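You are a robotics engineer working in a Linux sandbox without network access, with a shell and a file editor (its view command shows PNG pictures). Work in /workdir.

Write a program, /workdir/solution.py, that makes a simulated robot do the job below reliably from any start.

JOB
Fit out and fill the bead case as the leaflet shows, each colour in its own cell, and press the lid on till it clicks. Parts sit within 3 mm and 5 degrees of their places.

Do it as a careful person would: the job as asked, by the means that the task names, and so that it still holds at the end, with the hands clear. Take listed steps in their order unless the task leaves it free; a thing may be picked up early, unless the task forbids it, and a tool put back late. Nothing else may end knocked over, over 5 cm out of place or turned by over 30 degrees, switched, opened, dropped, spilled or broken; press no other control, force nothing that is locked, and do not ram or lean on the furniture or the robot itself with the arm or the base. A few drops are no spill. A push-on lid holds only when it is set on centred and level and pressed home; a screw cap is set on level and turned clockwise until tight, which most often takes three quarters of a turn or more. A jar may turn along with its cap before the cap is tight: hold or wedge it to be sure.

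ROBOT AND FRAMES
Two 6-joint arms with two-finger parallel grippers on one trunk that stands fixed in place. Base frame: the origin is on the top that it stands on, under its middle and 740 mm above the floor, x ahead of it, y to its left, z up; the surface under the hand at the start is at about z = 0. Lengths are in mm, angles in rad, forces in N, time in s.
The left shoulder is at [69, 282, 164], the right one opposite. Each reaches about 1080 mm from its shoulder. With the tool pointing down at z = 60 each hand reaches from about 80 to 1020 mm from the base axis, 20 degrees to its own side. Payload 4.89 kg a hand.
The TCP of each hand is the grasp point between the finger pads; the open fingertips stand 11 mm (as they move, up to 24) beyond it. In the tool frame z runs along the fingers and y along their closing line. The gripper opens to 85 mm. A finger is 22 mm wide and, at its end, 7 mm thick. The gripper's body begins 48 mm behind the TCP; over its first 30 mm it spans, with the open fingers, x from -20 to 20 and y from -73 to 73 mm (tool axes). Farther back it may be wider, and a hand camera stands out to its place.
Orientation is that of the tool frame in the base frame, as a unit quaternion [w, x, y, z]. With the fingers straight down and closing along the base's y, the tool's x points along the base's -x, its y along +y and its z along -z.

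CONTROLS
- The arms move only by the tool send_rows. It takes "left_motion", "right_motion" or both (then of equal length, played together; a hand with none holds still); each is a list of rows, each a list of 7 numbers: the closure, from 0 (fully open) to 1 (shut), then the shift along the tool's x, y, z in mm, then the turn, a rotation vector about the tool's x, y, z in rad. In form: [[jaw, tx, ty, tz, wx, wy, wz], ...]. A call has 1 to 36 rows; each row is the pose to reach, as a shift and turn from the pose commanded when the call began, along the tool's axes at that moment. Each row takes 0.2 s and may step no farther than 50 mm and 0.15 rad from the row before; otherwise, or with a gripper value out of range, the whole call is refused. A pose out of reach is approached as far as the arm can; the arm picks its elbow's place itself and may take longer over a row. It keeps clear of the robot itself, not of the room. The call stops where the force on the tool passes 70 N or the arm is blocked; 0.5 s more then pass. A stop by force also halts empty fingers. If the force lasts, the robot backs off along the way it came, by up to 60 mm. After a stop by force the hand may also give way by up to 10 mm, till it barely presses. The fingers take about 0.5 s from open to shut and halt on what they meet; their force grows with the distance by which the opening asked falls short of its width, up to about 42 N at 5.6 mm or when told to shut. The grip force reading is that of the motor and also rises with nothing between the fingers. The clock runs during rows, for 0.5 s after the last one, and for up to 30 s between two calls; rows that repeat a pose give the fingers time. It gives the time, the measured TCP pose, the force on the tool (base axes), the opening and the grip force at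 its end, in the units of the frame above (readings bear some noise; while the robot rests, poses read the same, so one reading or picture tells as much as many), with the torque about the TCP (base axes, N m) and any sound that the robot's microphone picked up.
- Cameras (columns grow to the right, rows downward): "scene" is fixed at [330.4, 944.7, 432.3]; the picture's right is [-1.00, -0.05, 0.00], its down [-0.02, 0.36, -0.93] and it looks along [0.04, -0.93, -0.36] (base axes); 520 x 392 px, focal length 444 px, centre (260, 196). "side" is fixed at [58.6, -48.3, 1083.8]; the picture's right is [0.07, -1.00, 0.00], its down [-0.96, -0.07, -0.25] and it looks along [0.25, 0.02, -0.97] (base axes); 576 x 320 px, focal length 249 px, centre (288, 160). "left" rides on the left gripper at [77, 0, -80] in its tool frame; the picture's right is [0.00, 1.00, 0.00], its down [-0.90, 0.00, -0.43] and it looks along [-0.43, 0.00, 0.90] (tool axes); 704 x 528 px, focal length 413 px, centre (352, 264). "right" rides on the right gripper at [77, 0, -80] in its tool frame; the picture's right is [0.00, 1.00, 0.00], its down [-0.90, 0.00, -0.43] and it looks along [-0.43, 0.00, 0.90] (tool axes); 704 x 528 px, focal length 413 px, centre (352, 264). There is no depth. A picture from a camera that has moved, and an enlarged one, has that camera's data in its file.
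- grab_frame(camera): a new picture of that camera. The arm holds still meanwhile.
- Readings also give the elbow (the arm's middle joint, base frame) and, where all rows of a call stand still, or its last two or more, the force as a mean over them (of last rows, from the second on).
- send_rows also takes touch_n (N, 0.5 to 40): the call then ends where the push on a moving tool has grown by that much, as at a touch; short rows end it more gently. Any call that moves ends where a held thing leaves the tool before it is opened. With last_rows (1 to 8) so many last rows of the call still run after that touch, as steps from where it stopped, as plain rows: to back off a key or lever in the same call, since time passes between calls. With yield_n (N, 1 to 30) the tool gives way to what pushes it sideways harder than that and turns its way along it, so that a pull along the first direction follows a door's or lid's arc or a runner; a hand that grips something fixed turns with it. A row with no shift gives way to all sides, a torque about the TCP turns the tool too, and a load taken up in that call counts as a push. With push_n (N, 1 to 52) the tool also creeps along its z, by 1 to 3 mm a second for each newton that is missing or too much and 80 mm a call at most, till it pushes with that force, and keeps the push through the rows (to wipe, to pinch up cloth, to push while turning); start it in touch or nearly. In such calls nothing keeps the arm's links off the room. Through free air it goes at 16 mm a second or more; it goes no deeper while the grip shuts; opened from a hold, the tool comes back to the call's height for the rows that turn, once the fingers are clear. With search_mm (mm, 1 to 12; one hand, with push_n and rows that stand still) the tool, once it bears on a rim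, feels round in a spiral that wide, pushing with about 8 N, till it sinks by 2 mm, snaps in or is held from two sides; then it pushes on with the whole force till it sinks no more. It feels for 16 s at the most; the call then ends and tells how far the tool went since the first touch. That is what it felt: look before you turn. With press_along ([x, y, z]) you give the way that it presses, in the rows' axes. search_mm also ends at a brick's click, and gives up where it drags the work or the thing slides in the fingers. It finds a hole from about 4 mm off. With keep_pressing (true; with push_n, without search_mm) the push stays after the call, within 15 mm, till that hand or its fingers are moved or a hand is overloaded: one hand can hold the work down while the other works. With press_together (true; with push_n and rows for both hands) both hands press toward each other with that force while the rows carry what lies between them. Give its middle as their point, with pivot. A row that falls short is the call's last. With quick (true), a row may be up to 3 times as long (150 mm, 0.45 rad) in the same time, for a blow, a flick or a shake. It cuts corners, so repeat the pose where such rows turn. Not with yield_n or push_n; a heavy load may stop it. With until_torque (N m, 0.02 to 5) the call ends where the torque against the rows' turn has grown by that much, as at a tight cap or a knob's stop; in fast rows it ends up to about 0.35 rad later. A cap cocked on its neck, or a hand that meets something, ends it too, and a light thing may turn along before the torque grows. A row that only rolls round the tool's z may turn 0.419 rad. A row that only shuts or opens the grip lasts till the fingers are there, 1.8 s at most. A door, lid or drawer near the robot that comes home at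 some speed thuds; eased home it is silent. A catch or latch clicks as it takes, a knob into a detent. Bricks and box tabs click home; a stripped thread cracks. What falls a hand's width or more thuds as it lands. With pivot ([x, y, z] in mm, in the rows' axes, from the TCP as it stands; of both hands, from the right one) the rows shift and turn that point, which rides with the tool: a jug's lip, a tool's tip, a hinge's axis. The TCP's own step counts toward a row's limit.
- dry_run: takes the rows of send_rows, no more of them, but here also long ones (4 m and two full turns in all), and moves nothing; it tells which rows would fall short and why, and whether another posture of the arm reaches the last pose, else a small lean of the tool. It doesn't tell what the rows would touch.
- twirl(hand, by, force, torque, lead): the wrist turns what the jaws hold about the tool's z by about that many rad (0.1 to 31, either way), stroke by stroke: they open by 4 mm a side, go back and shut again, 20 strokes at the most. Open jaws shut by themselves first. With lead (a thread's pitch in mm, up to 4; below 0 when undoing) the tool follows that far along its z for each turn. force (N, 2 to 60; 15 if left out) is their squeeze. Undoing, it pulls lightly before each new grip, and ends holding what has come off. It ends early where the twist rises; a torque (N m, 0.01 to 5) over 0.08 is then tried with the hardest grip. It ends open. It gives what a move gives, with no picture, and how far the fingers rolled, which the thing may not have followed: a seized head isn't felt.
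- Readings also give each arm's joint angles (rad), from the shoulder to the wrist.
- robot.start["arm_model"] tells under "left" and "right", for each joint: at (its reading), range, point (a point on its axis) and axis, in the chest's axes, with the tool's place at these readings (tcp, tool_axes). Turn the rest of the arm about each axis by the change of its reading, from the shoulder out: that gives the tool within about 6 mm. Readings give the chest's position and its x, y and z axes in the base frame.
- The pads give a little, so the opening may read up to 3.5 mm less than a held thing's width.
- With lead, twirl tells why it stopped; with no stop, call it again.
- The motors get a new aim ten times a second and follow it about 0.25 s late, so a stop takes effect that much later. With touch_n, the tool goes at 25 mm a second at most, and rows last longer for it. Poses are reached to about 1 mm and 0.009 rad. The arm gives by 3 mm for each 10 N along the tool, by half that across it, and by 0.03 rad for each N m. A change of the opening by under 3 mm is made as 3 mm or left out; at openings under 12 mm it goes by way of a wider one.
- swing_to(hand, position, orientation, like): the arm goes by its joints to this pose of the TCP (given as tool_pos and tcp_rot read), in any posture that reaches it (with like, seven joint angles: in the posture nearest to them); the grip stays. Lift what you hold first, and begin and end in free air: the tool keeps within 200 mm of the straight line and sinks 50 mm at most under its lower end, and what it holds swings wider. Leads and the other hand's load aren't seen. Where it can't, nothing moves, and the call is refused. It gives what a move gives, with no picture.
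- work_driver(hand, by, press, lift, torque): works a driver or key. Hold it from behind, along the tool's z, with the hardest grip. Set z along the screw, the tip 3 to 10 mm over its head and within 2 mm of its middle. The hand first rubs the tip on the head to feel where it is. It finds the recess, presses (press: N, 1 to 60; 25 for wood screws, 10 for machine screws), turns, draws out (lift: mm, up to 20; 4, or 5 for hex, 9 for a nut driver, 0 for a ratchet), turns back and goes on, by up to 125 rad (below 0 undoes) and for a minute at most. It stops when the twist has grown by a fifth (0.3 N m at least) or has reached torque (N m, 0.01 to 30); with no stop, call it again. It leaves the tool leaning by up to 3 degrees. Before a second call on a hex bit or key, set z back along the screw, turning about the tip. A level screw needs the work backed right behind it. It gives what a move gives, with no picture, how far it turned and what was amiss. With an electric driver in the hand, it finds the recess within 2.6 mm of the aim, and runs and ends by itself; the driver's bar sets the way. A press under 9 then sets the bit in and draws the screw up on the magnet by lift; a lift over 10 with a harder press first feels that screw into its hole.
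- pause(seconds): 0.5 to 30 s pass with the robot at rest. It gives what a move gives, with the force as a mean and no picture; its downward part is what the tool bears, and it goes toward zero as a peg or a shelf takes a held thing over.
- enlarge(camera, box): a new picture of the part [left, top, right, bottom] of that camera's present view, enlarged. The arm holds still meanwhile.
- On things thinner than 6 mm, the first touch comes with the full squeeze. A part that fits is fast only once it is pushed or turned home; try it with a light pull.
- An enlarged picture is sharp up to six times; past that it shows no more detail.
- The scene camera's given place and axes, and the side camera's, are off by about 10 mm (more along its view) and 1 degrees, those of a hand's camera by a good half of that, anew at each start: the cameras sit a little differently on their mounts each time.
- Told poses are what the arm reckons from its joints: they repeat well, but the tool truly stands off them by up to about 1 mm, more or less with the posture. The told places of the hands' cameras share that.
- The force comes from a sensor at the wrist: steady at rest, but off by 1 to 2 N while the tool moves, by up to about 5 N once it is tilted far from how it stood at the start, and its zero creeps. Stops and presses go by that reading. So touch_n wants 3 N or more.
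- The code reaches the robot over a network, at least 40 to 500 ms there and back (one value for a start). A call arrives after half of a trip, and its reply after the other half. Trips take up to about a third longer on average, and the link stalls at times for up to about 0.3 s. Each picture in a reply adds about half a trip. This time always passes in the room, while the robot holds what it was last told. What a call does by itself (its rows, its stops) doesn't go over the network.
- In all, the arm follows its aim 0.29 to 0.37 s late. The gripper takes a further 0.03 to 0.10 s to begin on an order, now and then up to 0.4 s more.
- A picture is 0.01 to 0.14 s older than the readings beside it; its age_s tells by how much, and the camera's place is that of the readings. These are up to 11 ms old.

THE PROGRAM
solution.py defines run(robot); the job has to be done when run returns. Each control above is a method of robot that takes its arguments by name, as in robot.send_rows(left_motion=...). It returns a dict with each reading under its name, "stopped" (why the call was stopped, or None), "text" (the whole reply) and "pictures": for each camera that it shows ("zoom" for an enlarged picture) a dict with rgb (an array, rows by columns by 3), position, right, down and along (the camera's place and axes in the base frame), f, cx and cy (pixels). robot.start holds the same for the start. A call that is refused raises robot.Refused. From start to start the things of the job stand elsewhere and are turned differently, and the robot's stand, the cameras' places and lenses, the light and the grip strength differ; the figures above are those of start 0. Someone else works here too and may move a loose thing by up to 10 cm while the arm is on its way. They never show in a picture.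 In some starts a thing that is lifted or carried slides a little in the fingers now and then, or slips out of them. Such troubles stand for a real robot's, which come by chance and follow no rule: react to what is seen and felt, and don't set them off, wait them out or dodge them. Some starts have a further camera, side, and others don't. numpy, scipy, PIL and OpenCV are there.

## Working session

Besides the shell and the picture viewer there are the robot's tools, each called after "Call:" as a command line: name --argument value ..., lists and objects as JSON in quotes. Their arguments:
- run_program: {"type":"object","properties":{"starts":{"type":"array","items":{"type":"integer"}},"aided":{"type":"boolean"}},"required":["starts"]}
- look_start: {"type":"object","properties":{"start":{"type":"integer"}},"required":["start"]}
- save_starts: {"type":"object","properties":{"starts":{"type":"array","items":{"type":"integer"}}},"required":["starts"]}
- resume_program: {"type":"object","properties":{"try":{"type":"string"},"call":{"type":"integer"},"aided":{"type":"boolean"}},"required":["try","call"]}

Start 0 reads:
time_s: 0.0
left_tool_pos: [664.3, 324.1, 291.9]
left_tcp_rot: [0.0, 0.0, 1.0, 0.0]
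left_contact_force: [0.0, 0.0, 0.0]
left_moment: [0.0, 0.0, 0.0]
left_opening: 85.1
left_grasp_force: 0.0
left_joint angles: [-0.065, 0.255, 0.0, 1.421, 1.676, 1.571, -0.065]
left_elbow: [167.1, 420.0, 575.1]
right_tool_pos: [583.7, -257.1, 303.1]
right_tcp_rot: [0.001, 0.0, 1.0, 0.001]
right_contact_force: [0.0, 0.0, 0.0]
right_moment: [0.0, 0.0, 0.0]
right_opening: 85.1
right_grasp_force: 0.2
right_joint angles: [0.054, 0.099, 0.0, 1.58, 1.679, 1.569, 0.054]
right_elbow: [101.0, -411.1, 587.2]
chest position: [-0.1, 0.0, 164.0]
chest axes: [[1.0, -0.0002, 0.0], [0.0002, 1.0, 0.0], [0.0, 0.0, 1.0]]
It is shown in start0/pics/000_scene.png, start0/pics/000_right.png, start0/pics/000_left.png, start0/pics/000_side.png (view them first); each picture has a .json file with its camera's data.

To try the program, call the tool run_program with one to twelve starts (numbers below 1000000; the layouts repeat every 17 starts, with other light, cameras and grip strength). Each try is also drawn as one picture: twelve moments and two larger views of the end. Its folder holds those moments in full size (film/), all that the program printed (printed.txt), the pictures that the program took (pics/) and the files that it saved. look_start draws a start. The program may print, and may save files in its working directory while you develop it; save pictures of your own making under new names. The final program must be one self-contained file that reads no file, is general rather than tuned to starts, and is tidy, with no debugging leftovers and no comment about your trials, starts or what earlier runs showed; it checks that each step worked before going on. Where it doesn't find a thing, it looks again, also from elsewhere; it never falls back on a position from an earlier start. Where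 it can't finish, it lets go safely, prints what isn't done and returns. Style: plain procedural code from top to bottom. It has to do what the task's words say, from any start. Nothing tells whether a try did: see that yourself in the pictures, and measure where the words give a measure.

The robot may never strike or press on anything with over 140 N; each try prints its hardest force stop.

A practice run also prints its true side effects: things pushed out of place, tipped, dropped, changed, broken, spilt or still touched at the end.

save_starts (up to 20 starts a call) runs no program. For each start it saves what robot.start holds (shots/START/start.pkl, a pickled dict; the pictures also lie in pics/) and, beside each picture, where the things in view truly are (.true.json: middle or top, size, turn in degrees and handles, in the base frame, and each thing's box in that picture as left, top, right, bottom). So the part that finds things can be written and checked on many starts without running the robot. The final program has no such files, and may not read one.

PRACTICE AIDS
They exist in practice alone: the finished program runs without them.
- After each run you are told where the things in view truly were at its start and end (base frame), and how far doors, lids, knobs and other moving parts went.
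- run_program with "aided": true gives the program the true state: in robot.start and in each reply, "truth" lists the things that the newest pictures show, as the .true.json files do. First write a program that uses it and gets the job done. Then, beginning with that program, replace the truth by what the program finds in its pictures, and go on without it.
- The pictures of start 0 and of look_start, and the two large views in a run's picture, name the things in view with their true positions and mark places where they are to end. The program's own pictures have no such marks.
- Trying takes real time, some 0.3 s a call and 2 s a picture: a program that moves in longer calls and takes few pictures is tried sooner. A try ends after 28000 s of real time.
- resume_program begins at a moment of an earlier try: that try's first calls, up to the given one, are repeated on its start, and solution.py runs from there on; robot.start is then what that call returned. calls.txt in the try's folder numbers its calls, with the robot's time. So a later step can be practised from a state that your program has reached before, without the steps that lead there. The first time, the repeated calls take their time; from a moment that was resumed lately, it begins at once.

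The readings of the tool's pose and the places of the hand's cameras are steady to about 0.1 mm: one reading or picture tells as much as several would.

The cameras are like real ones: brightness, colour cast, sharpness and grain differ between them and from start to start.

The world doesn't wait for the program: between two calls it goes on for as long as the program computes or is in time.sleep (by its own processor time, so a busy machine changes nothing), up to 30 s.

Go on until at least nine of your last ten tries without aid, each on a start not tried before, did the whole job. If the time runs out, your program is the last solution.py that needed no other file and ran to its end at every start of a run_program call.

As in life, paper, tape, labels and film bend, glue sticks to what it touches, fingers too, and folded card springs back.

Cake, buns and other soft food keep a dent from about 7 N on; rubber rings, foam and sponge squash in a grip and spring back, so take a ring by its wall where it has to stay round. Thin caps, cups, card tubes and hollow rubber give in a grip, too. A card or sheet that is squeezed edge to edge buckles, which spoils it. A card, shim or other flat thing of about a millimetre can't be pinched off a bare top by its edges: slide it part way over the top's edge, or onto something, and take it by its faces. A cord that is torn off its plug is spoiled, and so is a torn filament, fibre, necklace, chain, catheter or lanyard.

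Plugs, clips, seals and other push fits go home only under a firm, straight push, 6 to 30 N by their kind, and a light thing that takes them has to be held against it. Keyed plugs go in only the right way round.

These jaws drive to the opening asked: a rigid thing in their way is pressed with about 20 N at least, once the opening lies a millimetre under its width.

```bash
cd /workdir; ls -laR . | head -60; cat start0/pics/*.json; nproc; free -g; python3 -c "import cv2, numpy, scipy, sys; print(cv2.__version__, numpy.__version__, scipy.__version__, sys.version)"
```

```text
.:
total 16
drwxr-xr-x  4 agent agent 4096 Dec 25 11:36 .
drwxr-xr-x 22 root  root  4096 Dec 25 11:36 ..
drwxr-xr-x  2 agent agent 4096 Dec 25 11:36 pics
drwxr-xr-x  3 agent agent 4096 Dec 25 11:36 start0

./pics:
total 8
drwxr-xr-x 2 agent agent 4096 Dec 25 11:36 .
drwxr-xr-x 4 agent agent 4096 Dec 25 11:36 ..

./start0:
total 12
drwxr-xr-x 3 agent agent 4096 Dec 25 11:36 .
drwxr-xr-x 4 agent agent 4096 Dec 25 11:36 ..
drwxr-xr-x 2 agent agent 4096 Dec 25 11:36 pics

./start0/pics:
total 1504
drwxr-xr-x 2 agent agent   4096 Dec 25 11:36 .
drwxr-xr-x 3 agent agent   4096 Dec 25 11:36 ..
-rw-r--r-- 1 agent agent    188 Jan  1  1970 000_left.json
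-rw-r--r-- 1 agent agent 398397 Jan  1  1970 000_left.png
-rw-r--r-- 1 agent agent    190 Jan  1  1970 000_right.json
-rw-r--r-- 1 agent agent 511059 Jan  1  1970 000_right.png
-rw-r--r-- 1 agent agent    194 Jan  1  1970 000_scene.json
-rw-r--r-- 1 agent agent 289364 Jan  1  1970 000_scene.png
-rw-r--r-- 1 agent agent    194 Jan  1  1970 000_side.json
-rw-r--r-- 1 agent agent 307286 Jan  1  1970 000_side.png
{"position": [587.2, 325.6, 372.8], "right": [-0.0003, 1.0, -0.0], "down": [0.903, 0.0003, 0.4297], "along": [0.4296, 0.0001, -0.903], "f": 413.0, "cx": 352.0, "cy": 264.0, "age_s": 0.048}{"position": [507.6, -256.0, 382.2], "right": [-0.0008, 1.0, 0.0008], "down": [0.9023, 0.0004, 0.431], "along": [0.431, 0.001, -0.9023], "f": 413.0, "cx": 352.0, "cy": 264.0, "age_s": 0.015}{"position": [330.4, 944.7, 432.3], "right": [-0.9989, -0.0467, 0.0], "down": [-0.0167, 0.357, -0.934], "along": [0.0437, -0.9329, -0.3574], "f": 444.2, "cx": 260.0, "cy": 196.0, "age_s": 0.036}{"position": [58.6, -48.3, 1083.8], "right": [0.0691, -0.9976, 0.0], "down": [-0.9647, -0.0668, -0.2549], "along": [0.2543, 0.0176, -0.967], "f": 249.2, "cx": 288.0, "cy": 160.0, "age_s": 0.027}2
               total        used        free      shared  buff/cache   available
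Mem:               3           0           3           0           0           3
Swap:              0           0           0
4.12.0 2.3.5 1.16.1 3.13.15 (main, Aug  5 2026, 12:25:43) [GCC 15.3.0]
```

View /workdir/start0/pics/000_scene.png

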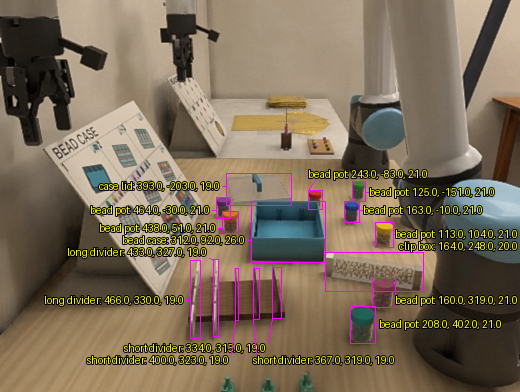

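View /workdir/start0/pics/000_right.png

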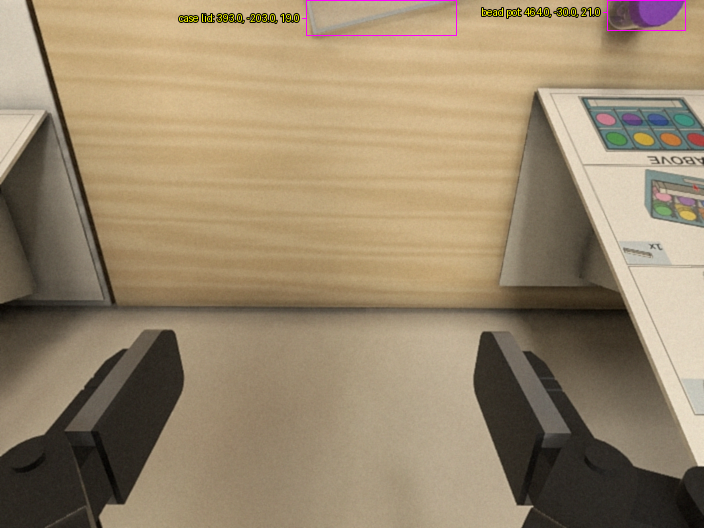

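View /workdir/start0/pics/000_left.png

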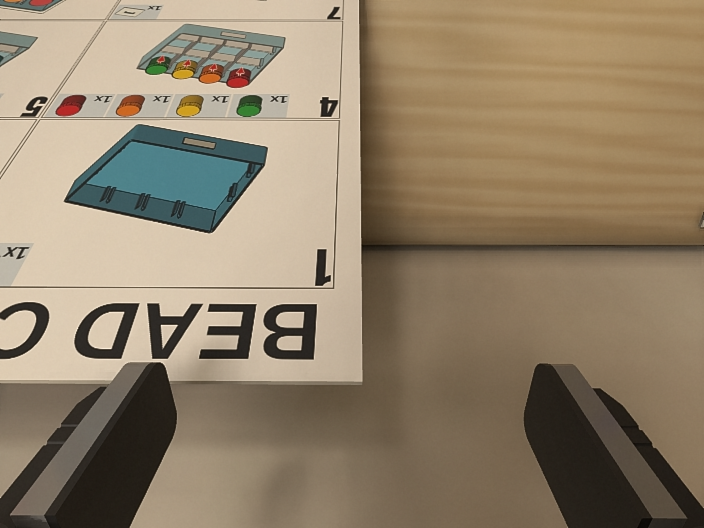

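View /workdir/start0/pics/000_side.png

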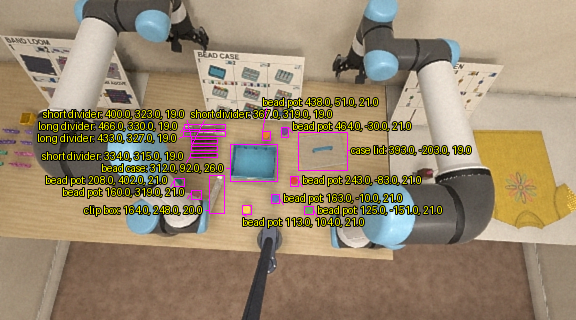

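Call:
save_starts --starts '[0,1,2,3,4,5,6,7,8,9,10,11,12,13,14,15,16]'

```text
shots/0: start.pkl, pics/000_scene.true.json, pics/000_right.true.json, pics/000_left.true.json, pics/000_side.true.json
shots/1: start.pkl, pics/000_scene.true.json, pics/000_right.true.json, pics/000_left.true.json, pics/000_side.true.json
shots/2: start.pkl, pics/000_scene.true.json, pics/000_right.true.json, pics/000_left.true.json, pics/000_side.true.json
shots/3: start.pkl, pics/000_scene.true.json, pics/000_right.true.json, pics/000_left.true.json, pics/000_side.true.json
shots/4: start.pkl, pics/000_scene.true.json, pics/000_right.true.json, pics/000_left.true.json, pics/000_side.true.json
shots/5: start.pkl, pics/000_scene.true.json, pics/000_right.true.json, pics/000_left.true.json, pics/000_side.true.json
shots/6: start.pkl, pics/000_scene.true.json, pics/000_right.true.json, pics/000_left.true.json, pics/000_side.true.json
shots/7: start.pkl, pics/000_scene.true.json, pics/000_right.true.json, pics/000_left.true.json, pics/000_side.true.json
shots/8: start.pkl, pics/000_scene.true.json, pics/000_right.true.json, pics/000_left.true.json, pics/000_side.true.json
shots/9: start.pkl, pics/000_scene.true.json, pics/000_right.true.json, pics/000_left.true.json, pics/000_side.true.json
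shots/10: start.pkl, pics/000_scene.true.json, pics/000_right.true.json, pics/000_left.true.json, pics/000_side.true.json
shots/11: start.pkl, pics/000_scene.true.json, pics/000_right.true.json, pics/000_left.true.json, pics/000_side.true.json
shots/12: start.pkl, pics/000_scene.true.json, pics/000_right.true.json, pics/000_left.true.json, pics/000_side.true.json
shots/13: start.pkl, pics/000_scene.true.json, pics/000_right.true.json, pics/000_left.true.json, pics/000_side.true.json
shots/14: start.pkl, pics/000_scene.true.json, pics/000_right.true.json, pics/000_left.true.json, pics/000_side.true.json
shots/15: start.pkl, pics/000_scene.true.json, pics/000_right.true.json, pics/000_left.true.json, pics/000_side.true.json
shots/16: start.pkl, pics/000_scene.true.json, pics/000_right.true.json, pics/000_left.true.json, pics/000_side.true.json
```

```bash
cd /workdir; ls shots/*/pics; cat shots/0/pics/000_scene.true.json; python3 -c "
import pickle
d=pickle.load(open('shots/0/start.pkl','rb'))
for k,v in d.items():
    if k=='pictures':
        for c,p in v.items(): print(c,{a:(b if a!='rgb' else b.shape) for a,b in p.items()})
    else: print(k,':',v)
"
```

```text
shots/0/pics:
000_left.json
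000_left.png
000_left.true.json
000_right.json
000_right.png
000_right.true.json
000_scene.json
000_scene.png
000_scene.true.json
000_side.json
000_side.png
000_side.true.json

shots/1/pics:
000_left.json
000_left.png
000_left.true.json
000_right.json
000_right.png
000_right.true.json
000_scene.json
000_scene.png
000_scene.true.json
000_side.json
000_side.png
000_side.true.json

shots/10/pics:
000_left.json
000_left.png
000_left.true.json
000_right.json
000_right.png
000_right.true.json
000_scene.json
000_scene.png
000_scene.true.json
000_side.json
000_side.png
000_side.true.json

shots/11/pics:
000_left.json
000_left.png
000_left.true.json
000_right.json
000_right.png
000_right.true.json
000_scene.json
000_scene.png
000_scene.true.json
000_side.json
000_side.png
000_side.true.json

shots/12/pics:
000_left.json
000_left.png
000_left.true.json
000_right.json
000_right.png
000_right.true.json
000_scene.json
000_scene.png
000_scene.true.json
000_side.json
000_side.png
000_side.true.json

shots/13/pics:
000_left.json
000_left.png
000_left.true.json
000_right.json
000_right.png
000_right.true.json
000_scene.json
000_scene.png
000_scene.true.json
000_side.json
000_side.png
000_side.true.json

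shots/14/pics:
000_left.json
000_left.png
000_left.true.json
000_right.json
000_right.png
000_right.true.json
000_scene.json
000_scene.png
000_scene.true.json
000_side.json
000_side.png
000_side.true.json

shots/15/pics:
000_left.json
000_left.png
000_left.true.json
000_right.json
000_right.png
000_right.true.json
000_scene.json
000_scene.png
000_scene.true.json
000_side.json
000_side.png
000_side.true.json

shots/16/pics:
000_left.json
000_left.png
000_left.true.json
000_right.json
000_right.png
000_right.true.json
000_scene.json
000_scene.png
000_scene.true.json
000_side.json
000_side.png
000_side.true.json

shots/2/pics:
000_left.json
000_left.png
000_left.true.json
000_right.json
000_right.png
000_right.true.json
000_scene.json
000_scene.png
000_scene.true.json
000_side.json
000_side.png
000_side.true.json

shots/3/pics:
000_left.json
000_left.png
000_left.true.json
000_right.json
000_right.png
000_right.true.json
000_scene.json
000_scene.png
000_scene.true.json
000_side.json
000_side.png
000_side.true.json

shots/4/pics:
000_left.json
000_left.png
000_left.true.json
000_right.json
000_right.png
000_right.true.json
000_scene.json
000_scene.png
000_scene.true.json
000_side.json
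000_side.png
000_side.true.json

shots/5/pics:
000_left.json
000_left.png
000_left.true.json
000_right.json
000_right.png
000_right.true.json
000_scene.json
000_scene.png
000_scene.true.json
000_side.json
000_side.png
000_side.true.json

shots/6/pics:
000_left.json
000_left.png
000_left.true.json
000_right.json
000_right.png
000_right.true.json
000_scene.json
000_scene.png
000_scene.true.json
000_side.json
000_side.png
000_side.true.json

shots/7/pics:
000_left.json
000_left.png
000_left.true.json
000_right.json
000_right.png
000_right.true.json
000_scene.json
000_scene.png
000_scene.true.json
000_side.json
000_side.png
000_side.true.json

shots/8/pics:
000_left.json
000_left.png
000_left.true.json
000_right.json
000_right.png
000_right.true.json
000_scene.json
000_scene.png
000_scene.true.json
000_side.json
000_side.png
000_side.true.json

shots/9/pics:
000_left.json
000_left.png
000_left.true.json
000_right.json
000_right.png
000_right.true.json
000_scene.json
000_scene.png
000_scene.true.json
000_side.json
000_side.png
000_side.true.json
{"time_s": 0.0, "things": [{"name": "bead case", "centre": [312.0, 92.0, 26.0], "size": [186.0, 143.0, 52.0], "yaw": -90.0, "tilt": 0, "foot_top_z": [0.0, 52.0], "box": [251, 201, 325, 262]}, {"name": "long divider", "centre": [466.0, 330.0, 19.0], "size": [179.0, 3.0, 30.0], "yaw": -84.0, "tilt": 0, "foot_top_z": [4.0, 34.0], "box": [190, 260, 200, 338]}, {"name": "long divider", "centre": [433.0, 327.0, 19.0], "size": [179.0, 3.0, 30.0], "yaw": -84.0, "tilt": 0, "foot_top_z": [4.0, 34.0], "box": [213, 259, 218, 336]}, {"name": "short divider", "centre": [334.0, 315.0, 19.0], "size": [108.0, 3.0, 30.0], "yaw": -84.0, "tilt": 0, "foot_top_z": [4.0, 34.0], "box": [272, 267, 281, 318]}, {"name": "short divider", "centre": [367.0, 319.0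, 19.0], "size": [108.0, 3.0, 30.0], "yaw": -84.0, "tilt": 0, "foot_top_z": [4.0, 34.0], "box": [253, 268, 259, 319]}, {"name": "short divider", "centre": [400.0, 323.0, 19.0], "size": [108.0, 3.0, 30.0], "yaw": -84.0, "tilt": 0, "foot_top_z": [4.0, 34.0], "box": [235, 268, 238, 320]}, {"name": "bead pot", "centre": [243.0, -83.0, 21.0], "size": [34.0, 34.0, 42.0], "yaw": -36.0, "tilt": 0, "foot_top_z": [0.0, 42.0], "box": [308, 190, 322, 209]}, {"name": "bead pot", "centre": [438.0, 51.0, 21.0], "size": [34.0, 34.0, 42.0], "yaw": -8.0, "tilt": 0, "foot_top_z": [0.0, 42.0], "box": [222, 211, 238, 233]}, {"name": "bead pot", "centre": [113.0, 104.0, 21.0], "size": [34.0, 34.0, 42.0], "yaw": -166.0, "tilt": 0, "foot_top_z": [0.0, 42.0], "box": [375, 222, 393, 247]}, {"name": "bead pot", "centre": [125.0, -151.0, 21.0], "size": [34.0, 34.0, 42.0], "yaw": 176.0, "tilt": 0, "foot_top_z": [0.0, 42.0], "box": [352, 181, 365, 201]}, {"name": "bead pot", "centre": [208.0, 402.0, 21.0], "size": [34.0, 34.0, 42.0], "yaw": 128.0, "tilt": 0, "foot_top_z": [0.0, 42.0], "box": [350, 306, 375, 343]}, {"name": "bead pot", "centre": [163.0, -10.0, 21.0], "size": [34.0, 34.0, 42.0], "yaw": -161.0, "tilt": 0, "foot_top_z": [0.0, 42.0], "box": [344, 201, 359, 222]}, {"name": "bead pot", "centre": [464.0, -30.0, 21.0], "size": [34.0, 34.0, 42.0], "yaw": 177.0, "tilt": 0, "foot_top_z": [0.0, 42.0], "box": [216, 197, 230, 218]}, {"name": "bead pot", "centre": [160.0, 319.0, 21.0], "size": [34.0, 34.0, 42.0], "yaw": -61.0, "tilt": 0, "foot_top_z": [0.0, 42.0], "box": [372, 277, 395, 307]}, {"name": "clip box", "centre": [164.0, 248.0, 20.0], "size": [166.0, 20.0, 40.0], "yaw": -15.0, "tilt": 0, "foot_top_z": [0.0, 40.0], "box": [325, 252, 423, 291]}, {"name": "case lid", "centre": [393.0, -203.0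, 19.0], "size": [193.0, 149.0, 38.0], "yaw": -77.0, "tilt": 0, "foot_top_z": [0.0, 38.0], "box": [226, 173, 291, 205]}]}stopped : None
text : time_s: 0.0
left_tool_pos: [664.3, 324.1, 291.9]
left_tcp_rot: [0.0, 0.0, 1.0, 0.0]
left_contact_force: [0.0, 0.0, 0.0]
left_moment: [0.0, 0.0, 0.0]
left_opening: 85.1
left_grasp_force: 0.0
left_joint angles: [-0.065, 0.255, 0.0, 1.421, 1.676, 1.571, -0.065]
left_elbow: [167.1, 420.0, 575.1]
right_tool_pos: [583.7, -257.1, 303.1]
right_tcp_rot: [0.001, 0.0, 1.0, 0.001]
right_contact_force: [0.0, 0.0, 0.0]
right_moment: [0.0, 0.0, 0.0]
right_opening: 85.1
right_grasp_force: 0.2
right_joint angles: [0.054, 0.099, 0.0, 1.58, 1.679, 1.569, 0.054]
right_elbow: [101.0, -411.1, 587.2]
chest position: [-0.1, 0.0, 164.0]
chest axes: [[1.0, -0.0002, 0.0], [0.0002, 1.0, 0.0], [0.0, 0.0, 1.0]]
time_s : 0.0
left_tool_pos : [664.3, 324.1, 291.9]
left_tcp_rot : [0.0, 0.0, 1.0, 0.0]
left_contact_force : [0.0, 0.0, 0.0]
left_moment : [0.0, 0.0, 0.0]
left_opening : 85.1
left_grasp_force : 0.0
left_joint angles : [-0.065, 0.255, 0.0, 1.421, 1.676, 1.571, -0.065]
left_elbow : [167.1, 420.0, 575.1]
right_tool_pos : [583.7, -257.1, 303.1]
right_tcp_rot : [0.001, 0.0, 1.0, 0.001]
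right_contact_force : [0.0, 0.0, 0.0]
right_moment : [0.0, 0.0, 0.0]
right_opening : 85.1
right_grasp_force : 0.2
right_joint angles : [0.054, 0.099, 0.0, 1.58, 1.679, 1.569, 0.054]
right_elbow : [101.0, -411.1, 587.2]
chest position : [-0.1, 0.0, 164.0]
chest axes : [[1.0, -0.0002, 0.0], [0.0002, 1.0, 0.0], [0.0, 0.0, 1.0]]
scene {'position': array([330.4, 944.7, 432.3]), 'right': array([-0.9989, -0.0467,  0.    ]), 'down': array([-0.0167,  0.357 , -0.934 ]), 'along': array([ 0.0437, -0.9329, -0.3574]), 'f': 444.2, 'cx': 260.0, 'cy': 196.0, 'age_s': 0.036, 'rgb': (392, 520, 3)}
right {'position': array([ 507.6, -256. ,  382.2]), 'right': array([-8.e-04,  1.e+00,  8.e-04]), 'down': array([9.023e-01, 4.000e-04, 4.310e-01]), 'along': array([ 0.431 ,  0.001 , -0.9023]), 'f': 413.0, 'cx': 352.0, 'cy': 264.0, 'age_s': 0.015, 'rgb': (528, 704, 3)}
left {'position': array([587.2, 325.6, 372.8]), 'right': array([-3.e-04,  1.e+00, -0.e+00]), 'down': array([9.030e-01, 3.000e-04, 4.297e-01]), 'along': array([ 4.296e-01,  1.000e-04, -9.030e-01]), 'f': 413.0, 'cx': 352.0, 'cy': 264.0, 'age_s': 0.048, 'rgb': (528, 704, 3)}
side {'position': array([  58.6,  -48.3, 1083.8]), 'right': array([ 0.0691, -0.9976,  0.    ]), 'down': array([-0.9647, -0.0668, -0.2549]), 'along': array([ 0.2543,  0.0176, -0.967 ]), 'f': 249.2, 'cx': 288.0, 'cy': 160.0, 'age_s': 0.027, 'rgb': (320, 576, 3)}
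arm_model : {'left': {'at': [-0.0637, 0.25464, 0.0, 1.42157, 1.67604, 1.5708, -0.06423], 'range': [[-2.96706, 2.96706], [-1.65806, 1.95477], [0.0, 0.0], [0.03491, 2.86234], [-1.15192, 4.76475], [-2.96706, 2.96706], [-3.05433, 3.05433]], 'point': [[60.0, 420.0, 0.0], [68.8, 282.3, 0.0], [68.8, 282.3, 0.0], [167.3, 419.8, 411.3], [556.3, 444.7, 370.1], [564.4, 317.9, 370.1], [664.2, 324.3, 270.0]], 'axis': [[0.0, 0.0, -1.0], [-0.0637, 0.998, 0.0], [0.0, 0.0, 0.0], [-0.0637, 0.998, 0.0], [0.0637, -0.998, 0.0], [0.998, 0.0637, -0.0003], [0.0003, 0.0001, 1.0]], 'slides': [False, False, False, False, False, False, False], 'tcp': [664.2, 324.3, 128.0], 'tool_axes': [[-1.0, 0.0005, 0.0003], [0.0005, 1.0, -0.0001], [-0.0003, -0.0001, -1.0]]}, 'right': {'at': [0.05445, 0.09861, 0.0, 1.5797, 1.6797, 1.56992, 0.05463], 'range': [[-2.96706, 2.96706], [-1.65806, 1.95477], [0.0, 0.0], [0.03491, 2.86234], [-1.15192, 4.76475], [-2.96706, 2.96706], [-3.05433, 3.05433]], 'point': [[60.0, -420.0, 0.0], [52.5, -282.2, 0.0], [52.5, -282.2, 0.0], [101.4, -410.7, 423.0], [490.6, -389.5, 380.9], [483.6, -262.7, 380.9], [583.6, -257.1, 281.0]], 'axis': [[0.0, 0.0, 1.0], [-0.0545, 0.9985, 0.0], [0.0, 0.0, 0.0], [-0.0545, 0.9985, 0.0], [0.0545, -0.9985, 0.0], [-0.9985, -0.0545, -0.0013], [0.0013, 0.001, -1.0]], 'slides': [False, False, False, False, False, False, False], 'tcp': [583.8, -257.0, 139.0], 'tool_axes': [[-1.0, 0.0002, -0.0013], [0.0002, 1.0, 0.001], [0.0013, 0.001, -1.0]]}}
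```

```bash
cd /workdir; mkdir -p tmp; python3 -c "
import pickle, json, numpy as np
from PIL import Image
for s in range(17):
    d=pickle.load(open(f'shots/{s}/start.pkl','rb'))
    print('---',s, d['left_tool_pos'], d['right_tool_pos'], d['left_tcp_rot'], d['chest position'], d['chest axes'][0], list(d['pictures']))
    for c,p in d['pictures'].items(): print('   ',c,p['position'],p['along'],p['f'],p['rgb'].shape)
    th={}
    for c in ['side','scene']:
        for t in json.load(open(f'shots/{s}/pics/000_{c}.true.json'))['things']:
            th[(t['name'],tuple(t['centre']))]=t
    for k,t in sorted(th.items()):
        print('      ',t['name'],t['centre'],t['size'],t['yaw'])
" > tmp/layouts.txt; head -150 tmp/layouts.txt; python3 -c "
import pickle
from PIL import Image
for c,(w,h),n in [('scene',(520,392),3),('side',(576,320),3)]:
    for part in range(2):
        im=Image.new('RGB',(w*3,h*3))
        for i,s in enumerate(range(part*9,min(17,part*9+9))):
            d=pickle.load(open(f'shots/{s}/start.pkl','rb'))
            im.paste(Image.fromarray(d['pictures'][c]['rgb']).resize((w,h)),((i%3)*w,(i//3)*h))
        im.save(f'tmp/m_{c}{part}.png')
"
```

```text
--- 0 [664.3, 324.1, 291.9] [583.7, -257.1, 303.1] [0.0, 0.0, 1.0, 0.0] [-0.1, 0.0, 164.0] [1.0, -0.0002, 0.0] ['scene', 'right', 'left', 'side']
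    scene [330.4 944.7 432.3] [ 0.0437 -0.9329 -0.3574] 444.2 (392, 520, 3)
    right [ 507.6 -256.   382.2] [ 0.431   0.001  -0.9023] 413.0 (528, 704, 3)
    left [587.2 325.6 372.8] [ 4.296e-01  1.000e-04 -9.030e-01] 413.0 (528, 704, 3)
    side [  58.6  -48.3 1083.8] [ 0.2543  0.0176 -0.967 ] 249.2 (320, 576, 3)
       bead case [312.0, 92.0, 26.0] [186.0, 143.0, 52.0] -90.0
       bead pot [113.0, 104.0, 21.0] [34.0, 34.0, 42.0] -166.0
       bead pot [125.0, -151.0, 21.0] [34.0, 34.0, 42.0] 176.0
       bead pot [160.0, 319.0, 21.0] [34.0, 34.0, 42.0] -61.0
       bead pot [163.0, -10.0, 21.0] [34.0, 34.0, 42.0] -161.0
       bead pot [208.0, 402.0, 21.0] [34.0, 34.0, 42.0] 128.0
       bead pot [243.0, -83.0, 21.0] [34.0, 34.0, 42.0] -36.0
       bead pot [438.0, 51.0, 21.0] [34.0, 34.0, 42.0] -8.0
       bead pot [464.0, -30.0, 21.0] [34.0, 34.0, 42.0] 177.0
       case lid [393.0, -203.0, 19.0] [193.0, 149.0, 38.0] -77.0
       clip box [164.0, 248.0, 20.0] [166.0, 20.0, 40.0] -15.0
       long divider [433.0, 327.0, 19.0] [179.0, 3.0, 30.0] -84.0
       long divider [466.0, 330.0, 19.0] [179.0, 3.0, 30.0] -84.0
       short divider [334.0, 315.0, 19.0] [108.0, 3.0, 30.0] -84.0
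       short divider [367.0, 319.0, 19.0] [108.0, 3.0, 30.0] -84.0
       short divider [400.0, 323.0, 19.0] [108.0, 3.0, 30.0] -84.0
--- 1 [506.1, 241.5, 343.7] [643.9, -388.4, 245.8] [0.001, 0.0, 1.0, 0.0] [-0.0, -0.1, 163.9] [1.0, -0.0002, 0.0] ['scene', 'right', 'left', 'side']
    scene [582.6 860.8 540.4] [-0.3352 -0.8186 -0.4664] 533.9 (392, 520, 3)
    right [ 566.3 -389.6  325.3] [ 0.429  -0.0049 -0.9033] 413.0 (528, 704, 3)
    left [429.5 240.4 424.7] [ 0.4295 -0.0033 -0.9031] 413.0 (528, 704, 3)
    side [-160.5  660.1  714.1] [ 0.4704 -0.581  -0.6642] 439.6 (320, 576, 3)
       bead case [370.0, 51.0, 26.0] [186.0, 143.0, 52.0] -84.0
       bead pot [161.0, -278.0, 21.0] [34.0, 34.0, 42.0] -66.0
       bead pot [226.0, -56.0, 21.0] [34.0, 34.0, 42.0] 163.0
       bead pot [227.0, 368.0, 21.0] [34.0, 34.0, 42.0] 18.0
       bead pot [229.0, -288.0, 21.0] [34.0, 34.0, 42.0] -134.0
       bead pot [234.0, 261.0, 21.0] [34.0, 34.0, 42.0] 98.0
       bead pot [249.0, 62.0, 21.0] [34.0, 34.0, 42.0] 125.0
       bead pot [359.0, 391.0, 21.0] [34.0, 34.0, 42.0] -81.0
       bead pot [494.0, -28.0, 21.0] [34.0, 34.0, 42.0] 143.0
       case lid [418.0, -183.0, 19.0] [193.0, 149.0, 38.0] -100.0
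       clip box [134.0, 207.0, 20.0] [166.0, 20.0, 40.0] -52.0
       long divider [419.0, 268.0, 19.0] [179.0, 3.0, 30.0] -105.0
       long divider [451.0, 260.0, 19.0] [179.0, 3.0, 30.0] -105.0
       short divider [323.0, 294.0, 19.0] [108.0, 3.0, 30.0] -105.0
       short divider [355.0, 286.0, 19.0] [108.0, 3.0, 30.0] -105.0
       short divider [387.0, 277.0, 19.0] [108.0, 3.0, 30.0] -105.0
--- 2 [555.4, 79.6, 311.9] [478.2, -293.5, 277.3] [0.0, 0.0, 1.0, 0.0] [0.0, -0.0, 163.9] [1.0, 0.0, 0.0] ['scene', 'right', 'left', 'side']
    scene [453.7 900.5 374.1] [-0.2333 -0.9289 -0.2876] 538.5 (392, 520, 3)
    right [ 401.  -294.3  357. ] [ 4.308e-01 -7.000e-04 -9.025e-01] 413.0 (528, 704, 3)
    left [478.9  78.9 392.3] [ 4.299e-01 -3.000e-04 -9.028e-01] 413.0 (528, 704, 3)
    side [ -46.5  -90.6 1067.4] [ 0.2293  0.0206 -0.9731] 269.1 (320, 576, 3)
       bead case [302.0, 44.0, 26.0] [186.0, 143.0, 52.0] -86.0
       bead pot [52.0, 164.0, 21.0] [34.0, 34.0, 42.0] 68.0
       bead pot [66.0, -209.0, 21.0] [34.0, 34.0, 42.0] 81.0
       bead pot [82.0, -270.0, 21.0] [34.0, 34.0, 42.0] -3.0
       bead pot [100.0, -36.0, 21.0] [34.0, 34.0, 42.0] 113.0
       bead pot [118.0, 100.0, 21.0] [34.0, 34.0, 42.0] 153.0
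       bead pot [150.0, 315.0, 21.0] [34.0, 34.0, 42.0] -163.0
       bead pot [182.0, 102.0, 21.0] [34.0, 34.0, 42.0] 113.0
       bead pot [418.0, -19.0, 21.0] [34.0, 34.0, 42.0] 86.0
       case lid [337.0, -186.0, 19.0] [193.0, 149.0, 38.0] -98.0
       clip box [174.0, 195.0, 20.0] [166.0, 20.0, 40.0] -176.0
       long divider [372.0, 284.0, 19.0] [179.0, 3.0, 30.0] -93.0
       long divider [405.0, 282.0, 19.0] [179.0, 3.0, 30.0] -93.0
       short divider [273.0, 288.0, 19.0] [108.0, 3.0, 30.0] -93.0
       short divider [306.0, 287.0, 19.0] [108.0, 3.0, 30.0] -93.0
       short divider [339.0, 285.0, 19.0] [108.0, 3.0, 30.0] -93.0
--- 3 [543.5, 139.7, 251.6] [509.5, -234.3, 304.2] [0.0, 0.0, 1.0, 0.0] [-0.1, -0.1, 164.2] [1.0, -0.0002, 0.0] ['scene', 'right', 'left', 'side']
    scene [190.8 840.5 358.1] [ 0.1673 -0.9471 -0.274 ] 538.5 (392, 520, 3)
    right [ 433.6 -234.3  383.4] [ 4.316e-01  8.000e-04 -9.021e-01] 413.0 (528, 704, 3)
    left [467.3 140.8 332.3] [ 0.4309 -0.001  -0.9024] 413.0 (528, 704, 3)
    side [  37.2 -194.5 1051.5] [ 0.2971  0.1623 -0.9409] 417.9 (320, 576, 3)
       bead case [347.0, -24.0, 26.0] [186.0, 143.0, 52.0] 83.0
       bead pot [131.0, 47.0, 21.0] [34.0, 34.0, 42.0] 26.0
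       bead pot [136.0, 135.0, 21.0] [34.0, 34.0, 42.0] -152.0
       bead pot [147.0, 303.0, 21.0] [34.0, 34.0, 42.0] 97.0
       bead pot [204.0, 28.0, 21.0] [34.0, 34.0, 42.0] 81.0
       bead pot [208.0, 279.0, 21.0] [34.0, 34.0, 42.0] 2.0
       bead pot [216.0, -308.0, 21.0] [34.0, 34.0, 42.0] 152.0
       bead pot [470.0, -123.0, 21.0] [34.0, 34.0, 42.0] 92.0
       bead pot [473.0, -11.0, 21.0] [34.0, 34.0, 42.0] 91.0
       case lid [388.0, -324.0, 19.0] [193.0, 149.0, 38.0] -90.0
       clip box [150.0, -95.0, 20.0] [166.0, 20.0, 40.0] 75.0
       long divider [409.0, 250.0, 19.0] [179.0, 3.0, 30.0] -114.0
       long divider [439.0, 236.0, 19.0] [179.0, 3.0, 30.0] -114.0
       short divider [319.0, 290.0, 19.0] [108.0, 3.0, 30.0] -114.0
       short divider [349.0, 277.0, 19.0] [108.0, 3.0, 30.0] -114.0
       short divider [379.0, 263.0, 19.0] [108.0, 3.0, 30.0] -114.0
--- 4 [611.0, 304.6, 288.5] [538.8, -154.3, 316.1] [0.0, 0.0, 1.0, 0.0] [-0.1, 0.1, 164.0] [1.0, -0.0002, 0.0] ['scene', 'right', 'left', 'side']
    scene [527.1 897.2 510.9] [-0.228  -0.8476 -0.4792] 472.0 (392, 520, 3)
    right [ 460.6 -155.2  395.7] [ 0.4299  0.0011 -0.9029] 413.0 (528, 704, 3)
    left [533.6 303.6 368.8] [ 4.294e-01 -5.000e-04 -9.031e-01] 413.0 (528, 704, 3)
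    side [  99.8    7.4 1065.1] [ 0.2404 -0.0184 -0.9705] 224.6 (320, 576, 3)
       bead case [333.0, 83.0, 26.0] [186.0, 143.0, 52.0] -90.0
       bead pot [104.0, -83.0, 21.0] [34.0, 34.0, 42.0] -30.0
       bead pot [137.0, -170.0, 21.0] [34.0, 34.0, 42.0] 153.0
       bead pot [175.0, -6.0, 21.0] [34.0, 34.0, 42.0] 62.0
       bead pot [200.0, 193.0, 21.0] [34.0, 34.0, 42.0] 140.0
       bead pot [213.0, 344.0, 21.0] [34.0, 34.0, 42.0] 119.0
       bead pot [227.0, -146.0, 21.0] [34.0, 34.0, 42.0] -106.0
       bead pot [454.0, 128.0, 21.0] [34.0, 34.0, 42.0] 114.0
       bead pot [490.0, 443.0, 21.0] [34.0, 34.0, 42.0] 132.0
       case lid [408.0, -131.0, 19.0] [193.0, 149.0, 38.0] -91.0
       clip box [109.0, 119.0, 20.0] [166.0, 20.0, 40.0] 90.0
       long divider [431.0, 297.0, 19.0] [179.0, 3.0, 30.0] -93.0
       long divider [464.0, 296.0, 19.0] [179.0, 3.0, 30.0] -93.0
       short divider [332.0, 302.0, 19.0] [108.0, 3.0, 30.0] -93.0
       short divider [365.0, 301.0, 19.0] [108.0, 3.0, 30.0] -93.0
       short divider [398.0, 299.0, 19.0] [108.0, 3.0, 30.0] -93.0
--- 5 [528.0, 189.8, 352.6] [613.3, -326.0, 306.2] [0.0, 0.0, 1.0, 0.0] [-0.1, -0.1, 164.0] [1.0, -0.0002, 0.0] ['scene', 'right', 'left', 'side']
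    scene [574.5 870.4 369.6] [-0.3631 -0.8809 -0.3036] 511.6 (392, 520, 3)
    right [ 536.9 -327.2  385.5] [ 0.4297 -0.001  -0.903 ] 413.0 (528, 704, 3)
    left [452.1 188.8 433.1] [ 4.292e-01 -5.000e-04 -9.032e-01] 413.0 (528, 704, 3)
    side [ -91.7   44.1 1063.5] [ 0.4364 -0.0294 -0.8993] 401.1 (320, 576, 3)
       bead case [271.0, 49.0, 26.0] [186.0, 143.0, 52.0] -88.0
       bead pot [67.0, 280.0, 21.0] [34.0, 34.0, 42.0] 88.0
       bead pot [78.0, -157.0, 21.0] [34.0, 34.0, 42.0] -91.0
       bead pot [143.0, -70.0, 21.0] [34.0, 34.0, 42.0] 109.0
       bead pot [150.0, 240.0, 21.0] [34.0, 34.0, 42.0] 93.0
       bead pot [269.0, -171.0, 21.0] [34.0, 34.0, 42.0] -56.0
       bead pot [336.0, -92.0, 21.0] [34.0, 34.0, 42.0] -5.0
       bead pot [398.0, 116.0, 21.0] [34.0, 34.0, 42.0] -112.0
       bead pot [473.0, 388.0, 21.0] [34.0, 34.0, 42.0] 148.0
       case lid [302.0, -319.0, 19.0] [193.0, 149.0, 38.0] 177.0
       clip box [135.0, 60.0, 20.0] [166.0, 20.0, 40.0] 112.0
       long divider [364.0, 316.0, 19.0] [179.0, 3.0, 30.0] -92.0
       long divider [397.0, 315.0, 19.0] [179.0, 3.0, 30.0] -92.0
       short divider [265.0, 319.0, 19.0] [108.0, 3.0, 30.0] -92.0
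       short divider [298.0, 318.0, 19.0] [108.0, 3.0, 30.0] -92.0
       short divider [331.0, 317.0, 19.0] [108.0, 3.0, 30.0] -92.0
--- 6 [537.3, 161.4, 303.3] [551.7, -241.8, 303.1] [0.0, 0.0, 1.0, 0.0] [-0.0, -0.1, 164.1] [1.0, -0.0002, 0.0] ['scene', 'right', 'left', 'side']
    scene [ 58.6 899.5 547.4] [ 0.2813 -0.8287 -0.4838] 495.3 (392, 520, 3)
    right [ 473.8 -241.2  382.6] [ 4.306e-01 -7.000e-04 -9.025e-01] 413.0 (528, 704, 3)
    left [459.3 161.5 384. ] [ 0.4304 -0.001  -0.9026] 413.0 (528, 704, 3)
    side [  13.5  -54.6 1095.7] [ 0.2034  0.0376 -0.9784] 305.9 (320, 576, 3)
       bead case [346.0, 95.0, 26.0] [186.0, 143.0, 52.0] -89.0
       bead pot [145.0, -143.0, 21.0] [34.0, 34.0, 42.0] 123.0
       bead pot [156.0, -250.0, 21.0] [34.0, 34.0, 42.0] -87.0
       bead pot [190.0, 314.0, 21.0] [34.0, 34.0, 42.0] 156.0
       bead pot [252.0, 435.0, 21.0] [34.0, 34.0, 42.0] -114.0
       bead pot [276.0, -108.0, 21.0] [34.0, 34.0, 42.0] 179.0
       bead pot [390.0, -74.0, 21.0] [34.0, 34.0, 42.0] 27.0
       bead pot [471.0, 170.0, 21.0] [34.0, 34.0, 42.0] 36.0
       bead pot [482.0, 98.0, 21.0] [34.0, 34.0, 42.0] -153.0
       case lid [395.0, -252.0, 19.0] [193.0, 149.0, 38.0] -85.0
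       clip box [159.0, 65.0, 20.0] [166.0, 20.0, 40.0] -44.0
       long divider [409.0, 305.0, 19.0] [179.0, 3.0, 30.0] -106.0
       long divider [440.0, 296.0, 19.0] [179.0, 3.0, 30.0] -106.0
       short divider [313.0, 332.0, 19.0] [108.0, 3.0, 30.0] -106.0
       short divider [345.0, 323.0, 19.0] [108.0, 3.0, 30.0] -106.0
       short divider [377.0, 314.0, 19.0] [108.0, 3.0, 30.0] -106.0
--- 7 [642.2, 353.2, 271.4] [537.1, -161.8, 314.8] [0.0, 0.0, 1.0, 0.0] [-0.1, 0.1, 164.0] [1.0, -0.0002, 0.0] ['scene', 'right', 'left', 'side']
    scene [ 269.3 -935.4  498.9] [-0.0591  0.9176 -0.3932] 515.5 (392, 520, 3)
    right [ 461.3 -161.5  394. ] [ 0.4322  0.0017 -0.9018] 413.0 (528, 704, 3)
```

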